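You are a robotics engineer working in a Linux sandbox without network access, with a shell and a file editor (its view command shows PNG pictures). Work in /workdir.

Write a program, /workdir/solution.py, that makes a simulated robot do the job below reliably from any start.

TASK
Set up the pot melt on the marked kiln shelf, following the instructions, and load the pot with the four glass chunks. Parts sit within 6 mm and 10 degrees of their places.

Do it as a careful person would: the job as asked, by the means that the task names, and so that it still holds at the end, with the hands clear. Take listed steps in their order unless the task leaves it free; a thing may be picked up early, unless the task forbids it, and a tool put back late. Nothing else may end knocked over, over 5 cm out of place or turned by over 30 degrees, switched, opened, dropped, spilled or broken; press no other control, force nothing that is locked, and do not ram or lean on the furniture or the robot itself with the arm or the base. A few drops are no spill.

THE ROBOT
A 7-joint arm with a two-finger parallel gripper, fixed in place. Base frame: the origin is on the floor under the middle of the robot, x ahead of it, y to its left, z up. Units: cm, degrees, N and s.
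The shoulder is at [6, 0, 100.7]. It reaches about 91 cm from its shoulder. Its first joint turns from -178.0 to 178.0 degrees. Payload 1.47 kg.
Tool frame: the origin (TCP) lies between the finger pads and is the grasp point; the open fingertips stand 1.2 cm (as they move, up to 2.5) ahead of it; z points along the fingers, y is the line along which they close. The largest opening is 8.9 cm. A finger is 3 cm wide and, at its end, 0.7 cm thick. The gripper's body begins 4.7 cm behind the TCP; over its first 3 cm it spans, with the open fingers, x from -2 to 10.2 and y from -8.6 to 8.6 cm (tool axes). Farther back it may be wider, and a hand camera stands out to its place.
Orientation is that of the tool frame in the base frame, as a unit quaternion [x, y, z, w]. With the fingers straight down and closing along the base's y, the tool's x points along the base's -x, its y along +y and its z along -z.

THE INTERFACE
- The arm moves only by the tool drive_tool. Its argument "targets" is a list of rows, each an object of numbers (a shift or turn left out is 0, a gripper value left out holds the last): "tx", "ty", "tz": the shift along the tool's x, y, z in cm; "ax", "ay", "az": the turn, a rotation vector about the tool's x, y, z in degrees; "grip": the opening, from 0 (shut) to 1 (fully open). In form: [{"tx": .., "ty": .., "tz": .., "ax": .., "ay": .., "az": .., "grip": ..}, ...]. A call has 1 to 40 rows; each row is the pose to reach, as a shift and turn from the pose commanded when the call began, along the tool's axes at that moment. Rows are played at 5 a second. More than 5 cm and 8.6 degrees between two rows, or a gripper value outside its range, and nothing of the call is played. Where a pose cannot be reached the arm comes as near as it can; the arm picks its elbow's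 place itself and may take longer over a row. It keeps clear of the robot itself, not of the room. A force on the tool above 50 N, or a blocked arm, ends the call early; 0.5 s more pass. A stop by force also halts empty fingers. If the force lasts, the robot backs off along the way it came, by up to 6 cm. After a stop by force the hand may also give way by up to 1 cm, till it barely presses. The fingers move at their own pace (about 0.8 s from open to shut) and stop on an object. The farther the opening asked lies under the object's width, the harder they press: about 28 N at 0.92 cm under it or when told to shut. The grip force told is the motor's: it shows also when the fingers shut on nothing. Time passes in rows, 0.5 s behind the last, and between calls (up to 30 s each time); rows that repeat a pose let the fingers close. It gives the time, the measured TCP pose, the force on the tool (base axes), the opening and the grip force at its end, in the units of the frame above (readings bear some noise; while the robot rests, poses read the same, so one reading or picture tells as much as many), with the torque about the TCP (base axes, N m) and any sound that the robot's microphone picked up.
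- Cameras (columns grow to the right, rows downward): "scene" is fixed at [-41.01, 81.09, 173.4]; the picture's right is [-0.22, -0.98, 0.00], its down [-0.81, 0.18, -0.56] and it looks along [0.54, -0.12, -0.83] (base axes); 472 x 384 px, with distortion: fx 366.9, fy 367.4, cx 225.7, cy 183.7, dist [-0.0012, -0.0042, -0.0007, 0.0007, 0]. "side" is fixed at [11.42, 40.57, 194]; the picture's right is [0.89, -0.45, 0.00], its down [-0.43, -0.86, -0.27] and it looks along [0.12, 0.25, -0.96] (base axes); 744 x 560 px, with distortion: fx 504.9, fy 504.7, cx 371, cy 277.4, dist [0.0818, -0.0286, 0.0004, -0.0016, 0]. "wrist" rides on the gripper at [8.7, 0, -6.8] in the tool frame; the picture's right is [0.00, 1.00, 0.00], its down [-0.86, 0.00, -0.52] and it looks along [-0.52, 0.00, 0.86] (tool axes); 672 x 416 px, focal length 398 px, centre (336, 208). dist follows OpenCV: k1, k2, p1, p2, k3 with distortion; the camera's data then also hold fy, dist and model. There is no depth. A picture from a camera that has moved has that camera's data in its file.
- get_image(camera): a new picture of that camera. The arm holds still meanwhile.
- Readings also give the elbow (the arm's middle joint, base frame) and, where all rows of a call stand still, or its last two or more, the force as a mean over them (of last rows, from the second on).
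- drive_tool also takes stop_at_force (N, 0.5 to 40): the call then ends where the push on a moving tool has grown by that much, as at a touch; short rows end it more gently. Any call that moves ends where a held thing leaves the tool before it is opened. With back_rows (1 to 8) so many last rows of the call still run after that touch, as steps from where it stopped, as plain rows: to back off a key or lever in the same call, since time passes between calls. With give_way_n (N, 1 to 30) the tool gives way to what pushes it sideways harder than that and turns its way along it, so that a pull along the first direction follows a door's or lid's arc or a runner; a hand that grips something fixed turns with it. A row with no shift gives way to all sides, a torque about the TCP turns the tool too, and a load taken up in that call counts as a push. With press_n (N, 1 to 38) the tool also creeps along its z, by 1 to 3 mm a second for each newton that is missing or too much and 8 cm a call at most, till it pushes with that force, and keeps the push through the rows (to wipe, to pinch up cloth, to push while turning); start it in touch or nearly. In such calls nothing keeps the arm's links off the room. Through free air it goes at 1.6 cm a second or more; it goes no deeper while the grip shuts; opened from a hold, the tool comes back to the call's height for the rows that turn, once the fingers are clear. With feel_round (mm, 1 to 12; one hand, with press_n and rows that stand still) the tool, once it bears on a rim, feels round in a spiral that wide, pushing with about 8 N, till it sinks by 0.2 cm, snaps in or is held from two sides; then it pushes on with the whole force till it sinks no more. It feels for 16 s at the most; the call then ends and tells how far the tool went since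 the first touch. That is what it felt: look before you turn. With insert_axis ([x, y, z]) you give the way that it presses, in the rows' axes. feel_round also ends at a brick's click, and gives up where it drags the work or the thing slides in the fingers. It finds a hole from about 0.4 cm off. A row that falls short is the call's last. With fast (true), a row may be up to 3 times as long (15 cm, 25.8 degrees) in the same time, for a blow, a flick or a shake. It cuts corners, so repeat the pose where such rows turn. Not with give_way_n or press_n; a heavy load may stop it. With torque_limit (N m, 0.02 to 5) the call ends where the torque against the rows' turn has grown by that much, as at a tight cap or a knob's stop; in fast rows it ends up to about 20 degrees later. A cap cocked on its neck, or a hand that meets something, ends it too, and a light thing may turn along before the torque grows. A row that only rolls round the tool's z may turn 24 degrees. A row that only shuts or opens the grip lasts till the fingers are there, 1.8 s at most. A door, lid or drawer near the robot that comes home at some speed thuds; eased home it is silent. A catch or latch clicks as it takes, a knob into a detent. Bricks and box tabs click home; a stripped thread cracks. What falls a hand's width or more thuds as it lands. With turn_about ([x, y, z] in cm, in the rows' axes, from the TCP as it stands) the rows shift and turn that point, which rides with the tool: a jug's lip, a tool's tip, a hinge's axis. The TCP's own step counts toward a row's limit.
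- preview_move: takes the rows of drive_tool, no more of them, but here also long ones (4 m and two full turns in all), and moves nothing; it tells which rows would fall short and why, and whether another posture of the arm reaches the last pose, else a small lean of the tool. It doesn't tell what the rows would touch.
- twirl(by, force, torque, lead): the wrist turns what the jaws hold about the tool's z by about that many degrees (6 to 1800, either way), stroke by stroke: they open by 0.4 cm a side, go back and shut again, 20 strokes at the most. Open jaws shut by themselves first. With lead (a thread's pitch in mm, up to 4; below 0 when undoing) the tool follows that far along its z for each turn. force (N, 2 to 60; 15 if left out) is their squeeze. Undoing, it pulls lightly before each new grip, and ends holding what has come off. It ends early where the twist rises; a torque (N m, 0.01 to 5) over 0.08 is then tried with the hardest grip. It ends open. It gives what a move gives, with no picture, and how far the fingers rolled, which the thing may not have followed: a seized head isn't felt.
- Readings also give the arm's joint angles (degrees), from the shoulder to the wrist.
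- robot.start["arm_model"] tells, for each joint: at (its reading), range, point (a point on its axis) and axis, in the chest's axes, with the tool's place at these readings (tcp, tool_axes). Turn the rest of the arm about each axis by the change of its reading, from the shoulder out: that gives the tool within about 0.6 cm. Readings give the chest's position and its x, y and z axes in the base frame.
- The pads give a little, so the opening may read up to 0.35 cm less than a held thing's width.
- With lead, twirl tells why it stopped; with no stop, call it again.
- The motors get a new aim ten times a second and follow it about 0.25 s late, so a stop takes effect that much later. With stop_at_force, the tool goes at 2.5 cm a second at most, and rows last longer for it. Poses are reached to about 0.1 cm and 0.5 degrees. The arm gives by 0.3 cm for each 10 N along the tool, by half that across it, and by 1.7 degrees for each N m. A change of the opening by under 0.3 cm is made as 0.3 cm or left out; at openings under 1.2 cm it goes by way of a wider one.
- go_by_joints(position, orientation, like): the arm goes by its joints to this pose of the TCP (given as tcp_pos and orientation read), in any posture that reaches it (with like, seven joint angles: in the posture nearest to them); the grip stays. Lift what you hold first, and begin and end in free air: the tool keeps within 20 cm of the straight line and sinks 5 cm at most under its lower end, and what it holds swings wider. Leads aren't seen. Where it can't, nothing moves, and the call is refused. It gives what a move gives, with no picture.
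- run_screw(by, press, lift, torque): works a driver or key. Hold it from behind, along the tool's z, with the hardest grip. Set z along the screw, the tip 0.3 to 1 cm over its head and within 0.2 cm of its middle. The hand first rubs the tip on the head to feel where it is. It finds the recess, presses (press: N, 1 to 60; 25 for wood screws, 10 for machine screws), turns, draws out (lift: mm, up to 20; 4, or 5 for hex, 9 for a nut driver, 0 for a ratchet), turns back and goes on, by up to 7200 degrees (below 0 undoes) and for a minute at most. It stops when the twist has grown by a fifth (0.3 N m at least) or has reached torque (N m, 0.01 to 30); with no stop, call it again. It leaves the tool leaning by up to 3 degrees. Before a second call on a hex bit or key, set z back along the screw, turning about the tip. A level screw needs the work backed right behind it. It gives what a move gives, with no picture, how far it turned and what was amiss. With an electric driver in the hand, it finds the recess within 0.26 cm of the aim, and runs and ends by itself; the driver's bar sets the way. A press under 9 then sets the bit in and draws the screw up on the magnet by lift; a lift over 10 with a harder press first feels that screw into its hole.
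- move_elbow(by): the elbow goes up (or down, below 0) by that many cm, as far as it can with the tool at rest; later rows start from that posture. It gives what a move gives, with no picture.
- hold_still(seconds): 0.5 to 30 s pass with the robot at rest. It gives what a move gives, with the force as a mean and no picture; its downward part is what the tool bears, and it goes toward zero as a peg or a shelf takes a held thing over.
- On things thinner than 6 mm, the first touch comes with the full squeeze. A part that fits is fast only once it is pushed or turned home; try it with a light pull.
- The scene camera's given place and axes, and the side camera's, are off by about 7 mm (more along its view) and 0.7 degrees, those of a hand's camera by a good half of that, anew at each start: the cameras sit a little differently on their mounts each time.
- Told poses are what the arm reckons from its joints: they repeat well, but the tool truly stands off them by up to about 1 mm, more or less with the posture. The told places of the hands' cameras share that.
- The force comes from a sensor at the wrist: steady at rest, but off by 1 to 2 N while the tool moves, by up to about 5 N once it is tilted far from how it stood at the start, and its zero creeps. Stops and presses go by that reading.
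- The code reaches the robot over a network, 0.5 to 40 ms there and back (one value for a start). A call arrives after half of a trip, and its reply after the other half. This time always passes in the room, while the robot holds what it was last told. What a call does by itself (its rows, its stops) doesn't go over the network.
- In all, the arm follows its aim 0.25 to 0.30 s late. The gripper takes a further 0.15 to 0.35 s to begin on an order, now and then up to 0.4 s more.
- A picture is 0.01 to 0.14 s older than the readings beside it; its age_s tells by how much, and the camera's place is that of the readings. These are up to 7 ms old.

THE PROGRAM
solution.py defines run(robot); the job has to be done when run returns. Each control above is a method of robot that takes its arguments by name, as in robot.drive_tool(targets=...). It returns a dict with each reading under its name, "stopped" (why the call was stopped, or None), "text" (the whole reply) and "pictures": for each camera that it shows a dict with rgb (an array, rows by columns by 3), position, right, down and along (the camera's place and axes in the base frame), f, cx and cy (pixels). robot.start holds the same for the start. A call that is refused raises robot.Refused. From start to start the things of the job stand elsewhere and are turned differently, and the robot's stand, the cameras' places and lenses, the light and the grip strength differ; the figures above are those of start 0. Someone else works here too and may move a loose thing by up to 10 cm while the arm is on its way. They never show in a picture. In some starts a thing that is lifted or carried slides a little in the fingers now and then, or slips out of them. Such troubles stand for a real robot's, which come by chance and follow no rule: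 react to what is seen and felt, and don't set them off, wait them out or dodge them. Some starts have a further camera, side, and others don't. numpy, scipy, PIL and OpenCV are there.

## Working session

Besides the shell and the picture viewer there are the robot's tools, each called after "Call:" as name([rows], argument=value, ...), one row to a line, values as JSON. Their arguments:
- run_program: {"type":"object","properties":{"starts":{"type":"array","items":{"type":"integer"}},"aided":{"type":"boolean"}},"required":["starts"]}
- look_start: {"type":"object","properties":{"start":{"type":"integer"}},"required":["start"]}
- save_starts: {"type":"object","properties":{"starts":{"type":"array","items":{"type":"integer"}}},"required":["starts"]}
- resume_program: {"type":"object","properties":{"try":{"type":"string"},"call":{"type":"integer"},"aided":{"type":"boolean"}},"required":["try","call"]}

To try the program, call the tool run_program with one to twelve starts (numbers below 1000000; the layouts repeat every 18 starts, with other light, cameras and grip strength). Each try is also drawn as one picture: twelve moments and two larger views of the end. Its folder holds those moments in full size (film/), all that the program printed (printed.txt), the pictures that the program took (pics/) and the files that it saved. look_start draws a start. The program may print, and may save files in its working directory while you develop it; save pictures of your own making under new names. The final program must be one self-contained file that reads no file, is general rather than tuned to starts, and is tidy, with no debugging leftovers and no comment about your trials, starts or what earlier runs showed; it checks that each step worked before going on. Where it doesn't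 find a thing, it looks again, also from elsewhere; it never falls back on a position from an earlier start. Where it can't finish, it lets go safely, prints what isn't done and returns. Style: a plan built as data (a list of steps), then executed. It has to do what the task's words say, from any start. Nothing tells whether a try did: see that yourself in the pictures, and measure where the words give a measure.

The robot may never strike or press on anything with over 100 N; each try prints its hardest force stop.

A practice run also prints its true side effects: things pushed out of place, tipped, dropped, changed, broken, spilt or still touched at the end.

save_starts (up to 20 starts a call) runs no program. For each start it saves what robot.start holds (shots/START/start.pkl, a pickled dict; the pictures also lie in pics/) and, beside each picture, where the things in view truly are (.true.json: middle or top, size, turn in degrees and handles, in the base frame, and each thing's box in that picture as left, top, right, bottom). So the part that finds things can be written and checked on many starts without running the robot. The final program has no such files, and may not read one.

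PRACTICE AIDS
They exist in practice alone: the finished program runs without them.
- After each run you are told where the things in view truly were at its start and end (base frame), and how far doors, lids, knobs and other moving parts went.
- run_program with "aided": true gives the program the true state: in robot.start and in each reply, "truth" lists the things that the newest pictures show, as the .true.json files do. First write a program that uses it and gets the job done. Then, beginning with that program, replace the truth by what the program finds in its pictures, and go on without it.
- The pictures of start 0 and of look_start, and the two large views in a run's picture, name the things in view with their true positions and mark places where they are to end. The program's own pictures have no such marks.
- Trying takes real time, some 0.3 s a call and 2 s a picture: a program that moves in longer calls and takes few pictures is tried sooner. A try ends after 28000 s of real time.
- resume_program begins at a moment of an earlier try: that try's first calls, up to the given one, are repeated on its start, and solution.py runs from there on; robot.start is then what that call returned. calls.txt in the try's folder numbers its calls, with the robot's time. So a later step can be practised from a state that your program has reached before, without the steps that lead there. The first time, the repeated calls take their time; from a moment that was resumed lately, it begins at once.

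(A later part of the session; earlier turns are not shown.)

Call:
run_program(starts=[0,1,2,3,4,5], aided=true)

```text
start 0: the program ran to its end; ended at 109 s after 82 calls; force stops 0; side effects: none; picture: runs/005_start0/film.png
truly, at the start (base frame, cm): marked kiln shelf middle [50.0, 49.2, 69.2], turned -38.0 degrees; steel ring middle [27.5, 52.7, 69.6], turned -41.0 degrees; notched kiln post middle [31.1, 65.4, 71.0], turned -35.0 degrees; notched kiln post middle [15.9, 55.5, 71.0], turned -67.0 degrees; notched kiln post middle [37.8, 64.8, 71.0], turned -69.0 degrees; notched kiln post middle [24.3, 74.9, 71.0], turned -34.0 degrees; ceramic bar middle [57.2, 37.8, 69.1], turned 45.0 degrees; ceramic bar middle [61.0, 34.7, 69.1], turned 58.0 degrees; clay melt pot middle [69.4, 28.1, 71.3], turned -47.0 degrees; blue glass chunk middle [58.5, 23.2, 69.5], turned -47.0 degrees; white glass chunk middle [60.6, 10.8, 69.4], turned -52.0 degrees; green glass chunk middle [51.2, 24.3, 69.5], turned -12.0 degrees; yellow glass chunk middle [46.0, 31.1, 69.5], turned 27.0 degrees
truly, at the end (base frame, cm): marked kiln shelf middle [50.0, 49.2, 69.2], turned -38.0 degrees; steel ring middle [27.5, 52.7, 69.6], turned -41.0 degrees; notched kiln post middle [31.1, 65.4, 71.0], turned -35.0 degrees; notched kiln post middle [15.9, 55.5, 71.0], turned -67.0 degrees; notched kiln post middle [37.8, 64.8, 71.0], turned -69.0 degrees; notched kiln post middle [24.3, 74.9, 71.0], turned -34.0 degrees; ceramic bar middle [57.2, 37.8, 69.1], turned 45.0 degrees; ceramic bar middle [61.0, 34.7, 69.1], turned 58.0 degrees; clay melt pot middle [69.4, 28.1, 71.3], turned -47.0 degrees; blue glass chunk middle [58.5, 23.2, 69.5], turned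 -47.0 degrees; white glass chunk middle [60.6, 10.8, 69.4], turned -52.0 degrees; green glass chunk middle [51.2, 24.3, 69.5], turned -12.0 degrees; yellow glass chunk middle [46.0, 31.1, 69.5], turned 27.0 degrees
truly, parts that move: kiln power switch turns from 0 (shut) to 24 (open) degrees: 0 at the start, 0 to 0 on the way, 0 at the end; program dial turns from 0 (shut) to 240 (open) degrees: 0 at the start, 0 to 0 on the way, 0 at the end
7.09 88.  ] -> [53.62, 19.11, 87.95] rot err 18.40 [39.6, 14.5, -18.8, 114.7, 5.8, 51.6, -8.8] None 81.0 []
move [61.  34.7 88. ] -> [57.13, 15.38, 87.92] rot err 18.40 [34.2, 18.5, -19.0, 109.4, 7.2, 53.3, -21.3] None 82.1 []
move [61.  34.7 88. ] -> [57.14, 15.37, 87.98] rot err 18.74 [33.3, 18.2, -18.0, 109.5, 6.8, 53.3, -27.3] None 83.1 []
move [60.47 33.85 81.5 ] -> [56.36, 14.72, 81.45] rot err 18.74 [31.9, 22.9, -16.4, 114.8, 9.0, 43.5, -29.2] None 84.5 []
move [60.47 33.85 88.  ] -> [56.37, 14.74, 88.01] rot err 18.74 [32.4, 16.5, -17.3, 111.8, 5.9, 52.6, -27.1] None 85.6 []
move [58.5 23.2 88. ] -> [51.16, 5.34, 87.93] rot err 18.70 [31.4, 4.0, -24.9, 128.2, 2.3, 48.0, 9.7] None 87.6 []
move [58.5 23.2 88. ] -> [51.15, 5.35, 87.93] rot err 18.52 [32.2, 4.1, -25.7, 128.1, 2.3, 48.2, 53.5] None 89.5 []
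move [57.63 23.7  78.5 ] -> [50.44, 6.03, 78.44] rot err 18.52 [34.5, 15.9, -26.2, 133.1, 12.6, 33.2, 47.0] None 91.1 []
move [57.63 23.7  88.  ] -> [50.41, 6.07, 88.0] rot err 18.41 [36.6, 2.8, -29.0, 129.4, 1.8, 48.0, 54.9] None 92.5 []
move [60.6 10.8 88. ] -> [49.14, -7.21, 87.96] rot err 18.52 [26.6, 0.7, -36.2, 131.7, 0.6, 47.6, 38.5] None 94.0 []
move [60.6 10.8 88. ] -> [49.16, -7.16, 87.96] rot err 18.52 [26.7, 0.7, -36.1, 131.7, 0.6, 47.5, 38.6] None 95.0 []
move [59.73 11.3  78.5 ] -> [48.48, -6.45, 78.44] rot err 18.52 [27.2, 14.0, -34.8, 137.1, 15.0, 32.0, 28.9] None 96.6 []
move [59.73 11.3  88.  ] -> [48.49, -6.36, 87.93] rot err 18.52 [30.2, -1.0, -38.7, 133.4, -0.9, 47.2, 40.6] None 97.9 []
move [51.2 24.3 88. ] -> [44.52, 8.71, 87.92] rot err 18.41 [37.7, -7.8, -24.7, 140.3, -4.5, 46.8, 64.7] None 99.5 []
move [51.2 24.3 88. ] -> [44.55, 8.66, 87.92] rot err 18.52 [37.7, -7.7, -24.8, 140.3, -4.5, 46.8, 64.6] None 100.5 []
move [50.33 24.8  78.5 ] -> [43.87, 9.36, 78.4] rot err 18.52 [37.7, 6.1, -23.3, 145.6, 4.9, 28.8, 58.8] None 102.0 []
move [50.33 24.8  88.  ] -> [43.89, 9.39, 87.96] rot err 18.52 [37.0, -8.7, -22.9, 141.2, -4.7, 46.8, 66.0] None 103.4 []
move [46.  31.1 88. ] -> [41.75, 16.79, 87.95] rot err 18.41 [41.2, -7.3, -15.9, 140.2, -2.9, 46.8, 75.8] None 104.6 []
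move [46.  31.1 88. ] -> [41.75, 16.8, 87.95] rot err 18.52 [41.2, -7.4, -15.9, 140.2, -2.8, 46.8, 75.8] None 105.5 []
move [45.13 31.6  78.5 ] -> [41.11, 17.49, 78.44] rot err 18.52 [41.2, 6.0, -14.4, 145.1, 3.0, 29.0, 72.8] None 107.1 []
move [45.13 31.6  92.  ] -> [41.09, 17.45, 91.97] rot err 18.52 [45.7, -12.2, -18.6, 137.4, -4.8, 54.1, 78.7] None 108.7 []

start 1: the program ran to its end; ended at 99 s after 82 calls; force stops 0; side effects: none; picture: runs/005_start1/film.png
truly, at the start (base frame, cm): marked kiln shelf middle [55.7, 33.5, 69.2], turned -41.0 degrees; steel ring middle [32.2, 37.0, 69.6], turned 26.0 degrees; notched kiln post middle [32.1, 55.7, 71.0], turned -11.0 degrees; notched kiln post middle [38.6, 48.1, 71.0], turned -22.0 degrees; notched kiln post middle [27.8, 47.1, 71.0], turned -64.0 degrees; notched kiln post middle [23.1, 43.2, 71.0], turned -50.0 degrees; ceramic bar middle [47.7, 18.2, 69.1], turned -63.0 degrees; ceramic bar middle [67.6, 26.5, 69.1], turned 39.0 degrees; clay melt pot middle [78.0, 14.0, 71.3], turned -77.0 degrees; blue glass chunk middle [72.2, 4.9, 69.5], turned -31.0 degrees; white glass chunk middle [64.6, 0.3, 69.4], turned -12.0 degrees; green glass chunk middle [65.7, 15.9, 69.5], turned -15.0 degrees; yellow glass chunk middle [60.3, 11.7, 69.5], turned -133.0 degrees; program dial middle [7.0, 73.9, 87.8], turned to 0.0 degrees (shut 0.0, open 240.0)
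truly, at the end (base frame, cm): marked kiln shelf middle [55.7, 33.5, 69.2], turned -41.0 degrees; steel ring middle [32.2, 37.0, 69.6], turned 26.0 degrees; notched kiln post middle [32.1, 55.7, 71.0], turned -11.0 degrees; notched kiln post middle [38.6, 48.1, 71.0], turned -22.0 degrees; notched kiln post middle [27.8, 47.1, 71.0], turned -64.0 degrees; notched kiln post middle [23.1, 43.2, 71.0], turned -50.0 degrees; ceramic bar middle [47.7, 18.2, 69.1], turned -63.0 degrees; ceramic bar middle [67.6, 26.5, 69.1], turned 39.0 degrees; clay melt pot middle [78.0, 14.0, 71.3], turned -77.0 degrees; blue glass chunk middle [72.2, 4.9, 69.5], turned -31.0 degrees; white glass chunk middle [64.6, 0.3, 69.4], turned -12.0 degrees; green glass chunk middle [65.7, 15.9, 69.5], turned -15.0 degrees; yellow glass chunk middle [60.3, 11.7, 69.5], turned -133.0 degrees; glass kiln plug middle [53.0, 52.7, 79.5], turned -45.0 degrees
truly, parts that move: program dial turns from 0 (shut) to 240 (open) degrees: 0 at the start, 0 to 0 on the way, 0 at the end
1, -9.6, 136.7, 1.9, 36.4, 83.3] None 68.8 []
move [47.25 19.09 88.  ] -> [44.73, 18.23, 87.92] rot err 3.67 [34.7, -1.0, -9.4, 133.5, -0.3, 47.4, 84.9] None 69.9 []
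move [67.6 26.5 88. ] -> [64.64, 26.89, 87.86] rot err 3.40 [28.1, 39.5, -5.1, 75.5, 3.6, 65.2, 31.3] None 72.0 []
move [67.6 26.5 88. ] -> [64.65, 26.9, 87.96] rot err 3.46 [21.6, 39.4, 4.4, 75.7, -2.9, 65.1, -16.2] None 74.2 []
move [66.82 25.87 81.5 ] -> [63.92, 26.21, 81.37] rot err 3.46 [21.2, 41.7, 4.2, 82.9, -3.3, 55.5, -16.2] None 75.5 []
move [66.82 25.87 88.  ] -> [63.91, 26.21, 87.96] rot err 3.46 [21.0, 37.1, 4.6, 79.4, -3.0, 63.6, -16.4] None 76.6 []
move [72.2  4.9 88. ] -> [70.51, 5.58, 87.89] rot err 3.53 [7.8, 40.0, -4.2, 74.6, 3.0, 65.6, -4.6] None 78.5 []
move [72.2  4.9 88. ] -> [70.48, 5.61, 87.93] rot err 3.40 [11.8, 40.2, -10.1, 74.8, 7.4, 65.7, 27.6] None 80.3 []
move [71.33  5.4  78.5 ] -> [69.55, 6.07, 78.37] rot err 3.52 [12.1, 45.2, -9.1, 82.6, 8.3, 52.9, 27.2] None 81.8 []
move [71.33  5.4  88.  ] -> [69.64, 5.98, 87.98] rot err 3.52 [12.3, 38.2, -9.8, 78.0, 6.9, 64.4, 28.0] None 83.3 []
move [64.6  0.3 88. ] -> [63.09, 0.52, 87.83] rot err 3.52 [10.4, 24.6, -11.5, 99.8, 6.0, 56.2, 23.1] None 84.6 []
move [64.6  0.3 88. ] -> [63.16, 0.57, 87.91] rot err 3.52 [10.4, 24.7, -11.5, 99.5, 6.0, 56.4, 23.1] None 85.5 []
move [63.73  0.8  78.5 ] -> [62.27, 1.04, 78.41] rot err 3.52 [12.0, 32.1, -12.1, 105.6, 9.7, 43.3, 21.1] None 87.0 []
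move [63.73  0.8  88.  ] -> [62.26, 1.02, 87.96] rot err 3.52 [12.9, 23.2, -13.6, 102.0, 6.7, 55.6, 23.1] None 88.4 []
move [65.7 15.9 88. ] -> [63.33, 16.22, 87.87] rot err 3.52 [23.2, 29.2, -9.2, 92.5, 5.4, 58.7, 38.9] None 89.9 []
move [65.7 15.9 88. ] -> [63.33, 16.21, 87.89] rot err 3.40 [23.3, 29.2, -9.2, 92.5, 5.3, 58.7, 39.0] None 90.8 []
move [64.83 16.4  78.5 ] -> [62.48, 16.64, 78.41] rot err 3.40 [23.3, 35.9, -8.0, 98.5, 6.6, 46.0, 38.8] None 92.3 []
move [64.83 16.4  88.  ] -> [62.45, 16.66, 87.99] rot err 3.40 [23.8, 27.6, -8.8, 94.7, 4.9, 58.0, 39.9] None 93.7 []
move [60.3 11.7 88. ] -> [58.22, 11.67, 87.86] rot err 3.40 [21.9, 18.0, -10.2, 109.3, 4.0, 53.0, 36.4] None 94.8 []
move [60.3 11.7 88. ] -> [58.25, 11.7, 87.86] rot err 3.40 [22.0, 18.0, -10.2, 109.2, 4.0, 53.1, 36.4] None 95.7 []
move [59.43 12.2  78.5 ] -> [57.35, 12.12, 78.4] rot err 3.40 [21.5, 26.2, -8.6, 114.9, 6.1, 39.4, 35.6] None 97.2 []
move [59.43 12.2  92.  ] -> [57.31, 12.13, 91.97] rot err 3.40 [22.3, 13.5, -9.8, 108.2, 2.7, 58.5, 37.9] None 98.8 []

start 2: the program ran to its end; ended at 108 s after 82 calls; force stops 0; side effects: none; picture: runs/005_start2/film.png
truly, at the start (base frame, cm): marked kiln shelf middle [46.6, 48.2, 69.2], turned -60.0 degrees; steel ring middle [9.2, 77.3, 69.6], turned 39.0 degrees; notched kiln post middle [34.7, 59.3, 71.0], turned -76.0 degrees; notched kiln post middle [17.7, 56.5, 71.0], turned -19.0 degrees; notched kiln post middle [27.4, 63.2, 71.0], turned -59.0 degrees; notched kiln post middle [26.1, 56.9, 71.0], turned -54.0 degrees; ceramic bar middle [61.8, 38.9, 69.1], turned 49.0 degrees; ceramic bar middle [63.1, 33.4, 69.1], turned 51.0 degrees; clay melt pot middle [70.1, 20.2, 71.3], turned 51.0 degrees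; blue glass chunk middle [51.0, 23.8, 69.5], turned -69.0 degrees; white glass chunk middle [61.0, 15.8, 69.4], turned -64.0 degrees; green glass chunk middle [66.4, 29.3, 69.5], turned -25.0 degrees; yellow glass chunk middle [43.4, 29.6, 69.5], turned -16.0 degrees
truly, at the end (base frame, cm): marked kiln shelf middle [46.6, 48.2, 69.2], turned -60.0 degrees; steel ring middle [9.2, 77.3, 69.6], turned 39.0 degrees; notched kiln post middle [34.7, 59.3, 71.0], turned -76.0 degrees; notched kiln post middle [17.7, 56.5, 71.0], turned -19.0 degrees; notched kiln post middle [27.4, 63.2, 71.0], turned -59.0 degrees; notched kiln post middle [26.1, 56.9, 71.0], turned -54.0 degrees; ceramic bar middle [61.8, 38.9, 69.1], turned 49.0 degrees; ceramic bar middle [63.1, 33.4, 69.1], turned 51.0 degrees; clay melt pot middle [70.1, 20.2, 71.3], turned 51.0 degrees; blue glass chunk middle [51.0, 23.8, 69.5], turned -69.0 degrees; white glass chunk middle [61.0, 15.8, 69.4], turned -64.0 degrees; green glass chunk middle [66.4, 29.3, 69.5], turned -25.0 degrees; yellow glass chunk middle [43.4, 29.6, 69.5], turned -16.0 degrees; glass kiln plug middle [45.9, 66.8, 79.5], turned -45.0 degrees
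truly, parts that move: program dial turns from 0 (shut) to 240 (open) degrees: 0 at the start, 0 to 0 on the way, 0 at the end; kiln power switch turns from 0 (shut) to 24 (open) degrees: 0 at the start, 0 to 0 on the way, 0 at the end
77.1 []
move [61.14 38.15 88.  ] -> [61.02, 36.6, 88.18] rot err 14.19 [21.5, 44.3, 19.2, 69.1, -14.2, 68.6, -22.4] None 78.2 []
move [63.1 33.4 88. ] -> [64.11, 32.48, 88.13] rot err 14.11 [17.8, 45.6, 18.6, 66.9, -14.1, 69.5, -28.1] None 79.4 []
move [63.1 33.4 88. ] -> [64.12, 32.48, 88.15] rot err 14.25 [17.7, 45.6, 18.8, 66.8, -14.3, 69.6, -29.0] None 80.3 []
move [62.47 32.62 81.5 ] -> [63.67, 31.59, 81.62] rot err 14.09 [16.7, 47.5, 17.9, 74.6, -15.2, 60.1, -28.5] None 81.7 []
move [62.47 32.62 88.  ] -> [63.66, 31.51, 88.18] rot err 14.25 [16.6, 43.3, 18.7, 70.8, -13.8, 67.9, -29.5] None 82.8 []
move [51.  23.8 88. ] -> [54.66, 20.19, 88.01] rot err 13.87 [10.3, 16.5, 13.2, 111.4, -4.8, 52.5, 1.5] None 84.8 []
move [51.  23.8 88. ] -> [54.67, 20.21, 88.11] rot err 14.02 [15.0, 16.2, 8.2, 111.3, -2.9, 52.7, 40.5] None 86.7 []
move [50.13 24.3  78.5 ] -> [53.76, 20.52, 78.65] rot err 14.13 [16.2, 24.6, 7.3, 116.9, -4.9, 38.7, 42.6] None 88.2 []
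move [50.13 24.3  88.  ] -> [53.73, 20.5, 88.12] rot err 14.13 [15.5, 14.9, 8.3, 113.1, -2.7, 52.1, 41.1] None 89.6 []
move [61.  15.8 88. ] -> [66.32, 14.85, 88.08] rot err 14.13 [10.1, 33.9, 4.9, 84.4, -3.1, 61.8, 31.6] None 91.2 []
move [61.  15.8 88. ] -> [66.31, 14.86, 88.07] rot err 14.13 [10.1, 33.9, 4.9, 84.4, -3.1, 61.8, 31.6] None 92.1 []
move [60.13 16.3  78.5 ] -> [65.42, 15.14, 78.57] rot err 14.13 [10.8, 39.8, 4.4, 91.3, -3.8, 49.0, 32.5] None 93.6 []
move [60.13 16.3  88.  ] -> [65.37, 15.15, 88.12] rot err 14.13 [10.6, 32.0, 4.7, 87.3, -2.9, 60.6, 32.0] None 95.0 []
move [66.4 29.3 88. ] -> [68.32, 29.18, 88.04] rot err 14.13 [22.3, 51.4, 5.5, 55.0, -4.5, 73.7, 42.9] None 97.3 []
move [66.4 29.3 88. ] -> [68.32, 29.18, 88.07] rot err 14.13 [22.3, 51.4, 5.5, 55.0, -4.5, 73.7, 42.9] None 98.2 []
move [65.53 29.8  78.5 ] -> [67.38, 29.53, 78.61] rot err 14.13 [22.6, 54.6, 5.1, 65.1, -4.8, 60.5, 43.9] None 100.5 []
move [65.53 29.8  88.  ] -> [67.33, 29.56, 88.19] rot err 14.13 [22.8, 48.8, 5.3, 59.4, -4.2, 71.9, 43.5] None 101.9 []
move [43.4 29.6 88. ] -> [45.87, 24.0, 88.04] rot err 14.13 [23.1, 5.5, 8.0, 125.6, -1.1, 48.9, 47.7] None 103.8 []
move [43.4 29.6 88. ] -> [45.96, 24.02, 88.08] rot err 14.13 [23.1, 5.6, 8.0, 125.4, -1.1, 49.0, 47.7] None 104.8 []
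move [42.53 30.1  78.5 ] -> [44.96, 24.28, 78.58] rot err 14.13 [24.1, 15.7, 7.7, 130.9, -3.8, 33.6, 50.6] None 106.3 []
move [42.53 30.1  92.  ] -> [44.94, 24.26, 92.15] rot err 14.13 [23.2, 0.8, 8.8, 123.9, -0.2, 55.2, 48.0] None 107.9 []

start 3: the program ran to its end; ended at 105 s after 82 calls; force stops 0; side effects: none; picture: runs/005_start3/film.png
truly, at the start (base frame, cm): marked kiln shelf middle [52.5, 50.1, 69.2], turned -42.0 degrees; steel ring middle [31.0, 55.3, 69.6], turned 15.0 degrees; notched kiln post middle [22.4, 61.9, 71.0], turned -20.0 degrees; notched kiln post middle [15.4, 70.3, 71.0], turned -64.0 degrees; notched kiln post middle [32.0, 72.3, 71.0], turned -57.0 degrees; notched kiln post middle [34.7, 67.4, 71.0], turned -33.0 degrees; ceramic bar middle [60.2, 38.4, 69.1], turned -138.0 degrees; ceramic bar middle [60.4, 32.4, 69.1], turned 52.0 degrees; clay melt pot middle [76.2, 32.2, 71.3], turned -45.0 degrees; blue glass chunk middle [62.5, 24.2, 69.5], turned -74.0 degrees; white glass chunk middle [67.1, 20.6, 69.4], turned -63.0 degrees; green glass chunk middle [65.8, 27.5, 69.5], turned -73.0 degrees; yellow glass chunk middle [72.6, 22.4, 69.5], turned 120.0 degrees
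truly, at the end (base frame, cm): marked kiln shelf middle [52.5, 50.1, 69.2], turned -42.0 degrees; steel ring middle [31.0, 55.3, 69.6], turned 15.0 degrees; notched kiln post middle [22.4, 61.9, 71.0], turned -20.0 degrees; notched kiln post middle [15.4, 70.3, 71.0], turned -64.0 degrees; notched kiln post middle [32.0, 72.3, 71.0], turned -57.0 degrees; notched kiln post middle [34.7, 67.4, 71.0], turned -33.0 degrees; ceramic bar middle [60.2, 38.4, 69.1], turned -138.0 degrees; ceramic bar middle [60.4, 32.4, 69.1], turned 52.0 degrees; clay melt pot middle [76.2, 32.2, 71.3], turned -45.0 degrees; blue glass chunk middle [62.5, 24.2, 69.5], turned -74.0 degrees; white glass chunk middle [67.1, 20.6, 69.4], turned -63.0 degrees; green glass chunk middle [65.8, 27.5, 69.5], turned -73.0 degrees; yellow glass chunk middle [72.6, 22.4, 69.5], turned 120.0 degrees; leaflet middle [78.8, 59.0, 81.8], turned -44.0 degrees
truly, parts that move: kiln power switch turns from 0 (shut) to 24 (open) degrees: 0 at the start, 0 to 0 on the way, 0 at the end; program dial turns from 0 (shut) to 240 (open) degrees: 0 at the start, 0 to 0 on the way, 0 at the end
97.6, -6.4, 46.5, -6.1] None 76.1 []
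move [59.46 37.73 88.  ] -> [52.96, 37.32, 88.03] rot err 8.20 [35.8, 27.5, 4.2, 95.3, -5.7, 54.5, -6.5] None 77.3 []
move [60.4 32.4 88. ] -> [54.47, 32.11, 88.17] rot err 8.12 [30.6, 24.0, 4.3, 100.4, -5.2, 53.0, -16.8] None 79.2 []
move [60.4 32.4 88. ] -> [54.47, 32.16, 88.2] rot err 8.03 [29.7, 23.9, 5.2, 100.6, -5.4, 52.7, -21.6] None 80.1 []
move [59.78 31.61 81.5 ] -> [54.42, 31.27, 81.69] rot err 8.17 [29.4, 28.5, 4.6, 105.2, -6.6, 43.4, -21.1] None 81.5 []
move [59.78 31.61 88.  ] -> [53.98, 31.31, 88.23] rot err 8.18 [29.0, 22.2, 5.5, 103.1, -5.6, 51.8, -21.8] None 82.7 []
move [62.5 24.2 88. ] -> [57.58, 24.28, 88.42] rot err 8.16 [29.8, 21.4, -4.5, 104.0, -0.3, 51.3, 7.6] None 84.6 []
move [62.5 24.2 88. ] -> [57.59, 24.28, 88.39] rot err 8.20 [34.9, 21.8, -10.2, 103.8, 2.3, 51.5, 46.9] None 86.5 []
move [61.63 24.7  78.5 ] -> [57.33, 24.59, 78.86] rot err 8.20 [34.2, 30.5, -8.7, 107.9, 3.9, 38.7, 46.6] None 88.1 []
move [61.63 24.7  88.  ] -> [56.7, 24.7, 88.36] rot err 8.30 [35.2, 20.6, -9.5, 105.5, 1.8, 50.9, 48.0] None 89.5 []
move [67.1 20.6 88. ] -> [62.64, 21.26, 88.8] rot err 8.20 [29.5, 27.9, -10.2, 93.9, 3.8, 55.2, 41.3] None 90.6 []
move [67.1 20.6 88. ] -> [62.6, 21.29, 88.79] rot err 8.20 [29.6, 27.8, -10.2, 94.0, 3.8, 55.1, 41.4] None 91.5 []
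move [66.23 21.1  78.5 ] -> [62.3, 21.66, 79.22] rot err 8.20 [29.2, 35.7, -8.9, 98.5, 5.0, 42.8, 41.2] None 93.1 []
move [66.23 21.1  88.  ] -> [61.71, 21.63, 88.79] rot err 8.20 [30.0, 26.4, -9.7, 96.2, 3.2, 54.3, 42.3] None 94.5 []
move [65.8 27.5 88. ] -> [60.42, 28.0, 88.63] rot err 8.30 [36.3, 29.5, -10.4, 91.7, 3.7, 56.1, 48.1] None 95.6 []
move [65.8 27.5 88. ] -> [60.45, 28.03, 88.64] rot err 8.20 [36.3, 29.6, -10.4, 91.5, 3.7, 56.1, 48.2] None 96.5 []
move [64.93 28.   78.5 ] -> [60.12, 28.31, 79.07] rot err 8.20 [35.8, 37.3, -9.0, 96.0, 4.9, 44.0, 48.1] None 98.1 []
move [64.93 28.   88.  ] -> [59.57, 28.37, 88.57] rot err 8.20 [36.7, 28.4, -9.8, 93.4, 3.1, 55.3, 49.2] None 99.5 []
move [72.6 22.4 88. ] -> [67.8, 23.72, 89.09] rot err 8.20 [28.4, 39.9, -10.0, 74.2, 5.3, 63.1, 41.3] None 100.8 []
move [72.6 22.4 88. ] -> [67.79, 23.75, 89.11] rot err 8.30 [28.4, 39.8, -10.0, 74.3, 5.3, 63.0, 41.3] None 101.7 []
move [71.73 22.9  78.5 ] -> [67.53, 24.09, 79.54] rot err 8.20 [28.4, 46.2, -9.0, 79.7, 6.1, 51.3, 41.3] None 103.3 []
move [71.73 22.9  92.  ] -> [66.67, 24.18, 93.08] rot err 8.20 [28.9, 36.1, -9.7, 73.7, 4.4, 67.2, 42.4] None 104.9 []

start 4: the program ran to its end; ended at 93 s after 82 calls; force stops 0; side effects: none; picture: runs/005_start4/film.png
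truly, at the start (base frame, cm): marked kiln shelf middle [38.4, 23.1, 69.2], turned -128.0 degrees; steel ring middle [26.1, 37.3, 69.6], turned 48.0 degrees; notched kiln post middle [12.4, 40.4, 71.0], turned -45.0 degrees; notched kiln post middle [8.0, 48.5, 71.0], turned -40.0 degrees; notched kiln post middle [21.3, 52.6, 71.0], turned -38.0 degrees; notched kiln post middle [29.8, 52.2, 71.0], turned -81.0 degrees; ceramic bar middle [55.1, 18.3, 69.1], turned 39.0 degrees; ceramic bar middle [59.6, 14.3, 69.1], turned 49.0 degrees; clay melt pot middle [68.6, 8.2, 71.3], turned -37.0 degrees; blue glass chunk middle [50.2, 0.1, 69.5], turned -41.0 degrees; white glass chunk middle [51.6, 5.3, 69.4], turned -28.0 degrees; green glass chunk middle [57.3, 5.8, 69.5], turned -41.0 degrees; yellow glass chunk middle [43.8, 7.8, 69.5], turned -34.0 degrees
truly, at the end (base frame, cm): marked kiln shelf middle [38.4, 23.1, 69.2], turned -128.0 degrees; steel ring middle [26.1, 37.3, 69.6], turned 48.0 degrees; notched kiln post middle [12.4, 40.4, 71.0], turned -45.0 degrees; notched kiln post middle [8.0, 48.5, 71.0], turned -40.0 degrees; notched kiln post middle [21.3, 52.6, 71.0], turned -38.0 degrees; notched kiln post middle [29.8, 52.2, 71.0], turned -81.0 degrees; ceramic bar middle [55.1, 18.3, 69.1], turned 39.0 degrees; ceramic bar middle [59.6, 14.3, 69.1], turned 49.0 degrees; clay melt pot middle [68.6, 8.2, 71.3], turned -37.0 degrees; blue glass chunk middle [50.2, 0.1, 69.5], turned -41.0 degrees; white glass chunk middle [51.6, 5.3, 69.4], turned -28.0 degrees; green glass chunk middle [57.3, 5.8, 69.5], turned -41.0 degrees; yellow glass chunk middle [43.8, 7.8, 69.5], turned -34.0 degrees
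, 76.0, 105.7, -40.5] None 66.5 []
move [59.6 14.3 88. ] -> [43.12, -34.79, 96.46] rot err 82.31 [21.9, 78.5, -111.8, 106.9, 75.5, 104.0, -50.8] None 67.6 []
move [59.6 14.3 88. ] -> [43.15, -34.78, 96.35] rot err 82.02 [22.4, 78.0, -111.3, 107.2, 75.1, 103.2, -55.9] None 68.6 []
move [58.94 13.55 81.5 ] -> [42.71, -34.55, 89.9] rot err 82.13 [25.0, 83.3, -105.9, 113.9, 80.8, 98.7, -57.5] None 70.0 []
move [58.94 13.55 88.  ] -> [42.33, -34.24, 96.31] rot err 82.02 [23.5, 78.7, -112.2, 109.4, 74.9, 103.6, -56.9] None 71.1 []
move [50.2  0.1 88. ] -> [27.88, -27.45, 95.1] rot err 82.01 [33.8, 87.6, -122.9, 138.0, 67.2, 107.9, -35.7] None 72.9 []
move [50.2  0.1 88. ] -> [27.9, -27.43, 95.11] rot err 82.22 [30.6, 92.8, -124.5, 137.7, 69.6, 113.0, 2.2] None 74.7 []
move [49.33  0.6  78.5 ] -> [28.76, -27.07, 85.66] rot err 82.21 [39.4, 97.2, -109.0, 146.1, 82.4, 104.5, 5.9] None 76.2 []
move [49.33  0.6  88.  ] -> [28.21, -26.56, 95.1] rot err 82.21 [34.4, 90.5, -124.0, 138.7, 68.0, 110.3, 4.2] None 77.6 []
move [51.6  5.3 88. ] -> [33.26, -28.13, 95.45] rot err 82.21 [32.4, 89.3, -121.4, 130.6, 72.1, 110.6, 10.7] None 78.8 []
move [51.6  5.3 88. ] -> [33.23, -28.12, 95.46] rot err 82.21 [32.4, 89.3, -121.4, 130.7, 72.1, 110.6, 10.6] None 79.7 []
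move [50.73  5.8  78.5 ] -> [34.14, -27.65, 85.96] rot err 82.21 [38.5, 96.9, -108.4, 138.3, 84.7, 104.9, 13.0] None 81.3 []
move [50.73  5.8  88.  ] -> [33.53, -27.18, 95.44] rot err 82.12 [34.1, 89.9, -121.8, 131.5, 71.9, 110.9, 11.6] None 82.7 []
move [57.3  5.8 88. ] -> [34.44, -33.69, 95.82] rot err 82.21 [22.9, 85.0, -117.7, 121.2, 74.6, 108.4, 10.3] None 83.8 []
move [57.3  5.8 88. ] -> [34.42, -33.66, 95.83] rot err 82.21 [23.0, 85.1, -117.7, 121.3, 74.6, 108.4, 10.3] None 84.8 []
move [56.43  6.3  78.5 ] -> [35.4, -33.21, 86.37] rot err 82.22 [28.0, 92.4, -106.6, 128.6, 85.4, 102.1, 11.6] None 86.4 []
move [56.43  6.3  88.  ] -> [34.78, -32.74, 95.86] rot err 82.06 [24.7, 85.6, -118.3, 122.3, 74.4, 108.7, 11.1] None 87.8 []
move [43.8  7.8 88. ] -> [34.54, -20.03, 95.11] rot err 82.22 [46.4, 95.8, -125.4, 138.0, 70.1, 114.6, 18.1] None 89.3 []
move [43.8  7.8 88. ] -> [34.56, -20.06, 95.11] rot err 82.21 [46.3, 95.7, -125.4, 137.9, 70.1, 114.6, 18.1] None 90.3 []
move [42.93  8.3  78.5 ] -> [35.53, -19.62, 85.66] rot err 82.21 [56.6, 96.9, -108.6, 145.9, 81.8, 103.1, 23.0] None 91.9 []
move [42.93  8.3  92.  ] -> [34.73, -18.93, 99.1] rot err 82.21 [50.3, 86.7, -128.8, 134.2, 62.3, 111.2, 21.6] None 93.4 []

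start 5: the program ran to its end; ended at 108 s after 82 calls; force stops 0; side effects: none; picture: runs/005_start5/film.png
truly, at the start (base frame, cm): marked kiln shelf middle [50.3, 46.4, 69.2], turned -46.0 degrees; steel ring middle [29.1, 53.9, 69.6], turned 176.0 degrees; notched kiln post middle [15.8, 57.2, 71.0], turned -29.0 degrees; notched kiln post middle [12.9, 70.0, 71.0], turned -46.0 degrees; notched kiln post middle [25.6, 65.5, 71.0], turned -41.0 degrees; notched kiln post middle [23.6, 70.7, 71.0], turned -48.0 degrees; ceramic bar middle [57.6, 34.9, 69.1], turned 40.0 degrees; ceramic bar middle [61.9, 32.9, 69.1], turned 45.0 degrees; clay melt pot middle [70.2, 29.1, 71.3], turned -115.0 degrees; blue glass chunk middle [56.5, 18.2, 69.5], turned -92.0 degrees; white glass chunk middle [64.9, 16.8, 69.4], turned -39.0 degrees; green glass chunk middle [53.8, 22.6, 69.5], turned -51.0 degrees; yellow glass chunk middle [46.8, 28.1, 69.5], turned 15.0 degrees; glass kiln plug middle [45.9, 66.8, 79.5], turned -45.0 degrees
truly, at the end (base frame, cm): marked kiln shelf middle [50.3, 46.4, 69.2], turned -46.0 degrees; steel ring middle [29.1, 53.9, 69.6], turned 176.0 degrees; notched kiln post middle [15.8, 57.2, 71.0], turned -29.0 degrees; notched kiln post middle [12.9, 70.0, 71.0], turned -46.0 degrees; notched kiln post middle [25.6, 65.5, 71.0], turned -41.0 degrees; notched kiln post middle [23.6, 70.7, 71.0], turned -48.0 degrees; ceramic bar middle [57.6, 34.9, 69.1], turned 40.0 degrees; ceramic bar middle [61.9, 32.9, 69.1], turned 45.0 degrees; clay melt pot middle [70.2, 29.1, 71.3], turned -115.0 degrees; blue glass chunk middle [56.5, 18.2, 69.5], turned -92.0 degrees; white glass chunk middle [64.9, 16.8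, 69.4], turned -39.0 degrees; green glass chunk middle [53.8, 22.6, 69.5], turned -51.0 degrees; yellow glass chunk middle [46.8, 28.1, 69.5], turned 15.0 degrees; glass kiln plug middle [45.9, 66.8, 79.5], turned -45.0 degrees
truly, parts that move: program dial turns from 0 (shut) to 240 (open) degrees: 0 at the start, 0 to 0 on the way, 0 at the end; kiln power switch turns from 0 (shut) to 24 (open) degrees: 0 at the start, 0 to 0 on the way, 0 at the end
, -11.5, 53.8, -1.7] None 80.3 []
move [56.83 34.26 88.  ] -> [58.21, 33.12, 87.95] rot err 0.86 [20.5, 34.2, 15.7, 85.4, -10.0, 61.7, -2.6] None 81.4 []
move [61.9 32.9 88. ] -> [63.4, 31.76, 87.96] rot err 1.04 [19.3, 42.7, 14.8, 71.3, -10.8, 67.3, -9.1] None 82.6 []
move [61.9 32.9 88. ] -> [63.37, 31.8, 87.97] rot err 1.06 [19.1, 42.7, 15.2, 71.3, -11.2, 67.3, -11.4] None 83.5 []
move [61.19 32.19 81.5 ] -> [62.7, 31.1, 81.45] rot err 1.06 [18.5, 44.7, 14.5, 78.9, -12.0, 57.8, -10.8] None 84.9 []
move [61.19 32.19 88.  ] -> [62.6, 31.14, 88.03] rot err 1.06 [18.4, 40.3, 15.3, 75.3, -10.8, 65.7, -11.5] None 86.0 []
move [56.5 18.2 88. ] -> [58.2, 17.03, 87.94] rot err 1.24 [10.8, 20.2, 8.1, 106.0, -3.4, 53.9, 11.6] None 87.8 []
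move [56.5 18.2 88. ] -> [58.18, 17.03, 87.89] rot err 1.05 [15.6, 20.0, 2.8, 106.0, -1.1, 53.8, 47.9] None 89.5 []
move [55.63 18.7  78.5 ] -> [57.33, 17.54, 78.43] rot err 1.05 [16.4, 28.1, 2.6, 111.5, -1.8, 40.3, 49.1] None 91.1 []
move [55.63 18.7  88.  ] -> [57.32, 17.56, 87.92] rot err 1.05 [16.3, 18.8, 2.9, 107.8, -1.1, 53.2, 48.6] None 92.4 []
move [64.9 16.8 88. ] -> [66.58, 15.8, 87.91] rot err 1.05 [13.4, 34.8, 1.5, 83.1, -0.9, 61.9, 44.1] None 93.8 []
move [64.9 16.8 88. ] -> [66.59, 15.8, 87.92] rot err 1.05 [13.5, 34.8, 1.5, 83.1, -0.9, 61.9, 44.1] None 94.7 []
move [64.03 17.3  78.5 ] -> [65.76, 16.29, 78.43] rot err 1.05 [14.2, 41.0, 1.3, 89.5, -1.1, 49.4, 44.9] None 96.2 []
move [64.03 17.3  88.  ] -> [65.77, 16.29, 88.0] rot err 1.07 [14.2, 33.3, 1.4, 85.5, -0.8, 61.0, 44.7] None 97.6 []
move [53.8 22.6 88. ] -> [55.36, 21.36, 87.9] rot err 1.05 [20.2, 18.1, 3.5, 108.9, -1.3, 52.9, 53.3] None 99.1 []
move [53.8 22.6 88. ] -> [55.39, 21.35, 87.9] rot err 1.05 [20.2, 18.1, 3.5, 108.8, -1.3, 52.9, 53.3] None 100.1 []
move [52.93 23.1  78.5 ] -> [54.54, 21.88, 78.4] rot err 1.05 [21.2, 26.6, 3.2, 114.0, -2.2, 39.3, 54.7] None 101.6 []
move [52.93 23.1  88.  ] -> [54.52, 21.87, 87.94] rot err 1.05 [20.9, 17.0, 3.6, 110.3, -1.3, 52.5, 54.1] None 103.0 []
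move [46.8 28.1 88. ] -> [48.35, 26.75, 87.97] rot err 1.07 [26.0, 11.6, 6.5, 117.9, -1.8, 50.4, 62.5] None 104.1 []
move [46.8 28.1 88. ] -> [48.34, 26.73, 87.95] rot err 1.05 [26.0, 11.6, 6.5, 117.9, -1.7, 50.4, 62.5] None 105.0 []
move [45.93 28.6  78.5 ] -> [47.42, 27.22, 78.4] rot err 1.05 [27.3, 21.2, 6.1, 122.8, -3.8, 36.0, 64.9] None 106.6 []
move [45.93 28.6  92.  ] -> [47.47, 27.26, 91.99] rot err 1.05 [26.4, 7.6, 7.2, 115.8, -1.1, 56.3, 63.1] None 108.1 []
```

```bash
cd /workdir/runs; for i in 0 1 2 3 4 5; do echo == $i; awk '{for(k=1;k<=NF;k++) if($k=="err" && $(k+1)>0.8){print NR": "prev; print NR": "$0; exit}; prev=$0}' 005_start$i/printed.txt; done
```

```text
== 0
25: move [15.51 56.42 88.  ] -> [15.61, 56.44, 87.97] rot err 0.16 [94.1, 25.2, -16.1, 99.2, 8.1, 56.8, 142.0] None 51.6 []
25: move [37.8 64.8 88. ] -> [36.9, 64.34, 87.89] rot err 3.70 [64.7, 68.3, -1.5, 24.8, 1.3, 87.0, 45.8] None 54.5 []
== 1
33: move [23.74 42.43 88.  ] -> [23.71, 42.43, 87.99] rot err 0.15 [37.7, 5.2, 30.0, 126.8, -3.3, 48.7, -60.3] None 54.9 []
33: move [78. 14. 88.] -> [75.71, 15.0, 87.84] rot err 3.40 [12.4, 69.8, -1.3, 21.9, 1.1, 88.4, -33.9] None 58.8 []
== 2
13: move [39.92 47.02 88.8 ] -> [39.88, 47.0, 88.8] rot err 0.26 [14.4, 34.8, 49.8, 95.8, -29.4, 63.2, -117.2] None 31.0 []
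13: move [ 9.2 77.3 88. ] -> [15.65, 70.63, 88.16] rot err 3.51 [77.4, 72.7, 32.9, 18.4, -31.3, 91.6, -91.2] None 33.7 []
== 3
9: move [52.16 50.44 88.01] -> [52.17, 50.42, 87.94] rot err 0.30 [63.0, 54.6, -18.2, 53.1, -5.4, 76.4, 98.4] None 21.2 []
9: move [56.2  53.8  86.23] -> [55.42, 53.12, 86.42] rot err 15.40 [47.9, 73.7, 1.3, 17.7, -4.3, 86.5, 18.3] None 23.9 []
== 4
2: move [ 53.36  -2.72 103.  ] -> [53.28, -2.74, 102.97] rot err 0.17 [70.3, 54.1, -107.9, 103.4, 50.8, 96.2, 168.9] None 1.6 []
2: move [ 29.82  51.65 102.41] -> [49.4, 6.47, 102.85] rot err 77.23 [50.7, 100.7, -144.5, 106.7, 89.1, 148.8, 175.3] None 3.1 []
== 5
29: move [26.35 64.84 88.  ] -> [26.42, 64.87, 88.09] rot err 0.20 [53.4, 53.7, 36.7, 58.8, -29.8, 75.6, -53.6] None 59.4 []
29: move [23.6 70.7 88. ] -> [24.39, 68.96, 88.03] rot err 0.97 [70.1, 72.5, 32.5, 18.9, -30.8, 91.1, -56.4] None 61.2 []
```

```bash
cd /workdir; python3 - <<'E'
import pickle,numpy as np
from PIL import Image
S=Image.new('RGB',(4*504,5*312))
for r,i in enumerate([0,1,2,3,5]):
    d=pickle.load(open(f'runs/005_start{i}/data.pkl','rb'))
    for c,k in enumerate([0,1,2,5]):
        S.paste(Image.fromarray(d['log'][k]['pic']['rgb']).resize((504,312),Image.LANCZOS),(c*504,r*312))
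S.save('/tmp/a.png')
E
```

```text
(no output)
```

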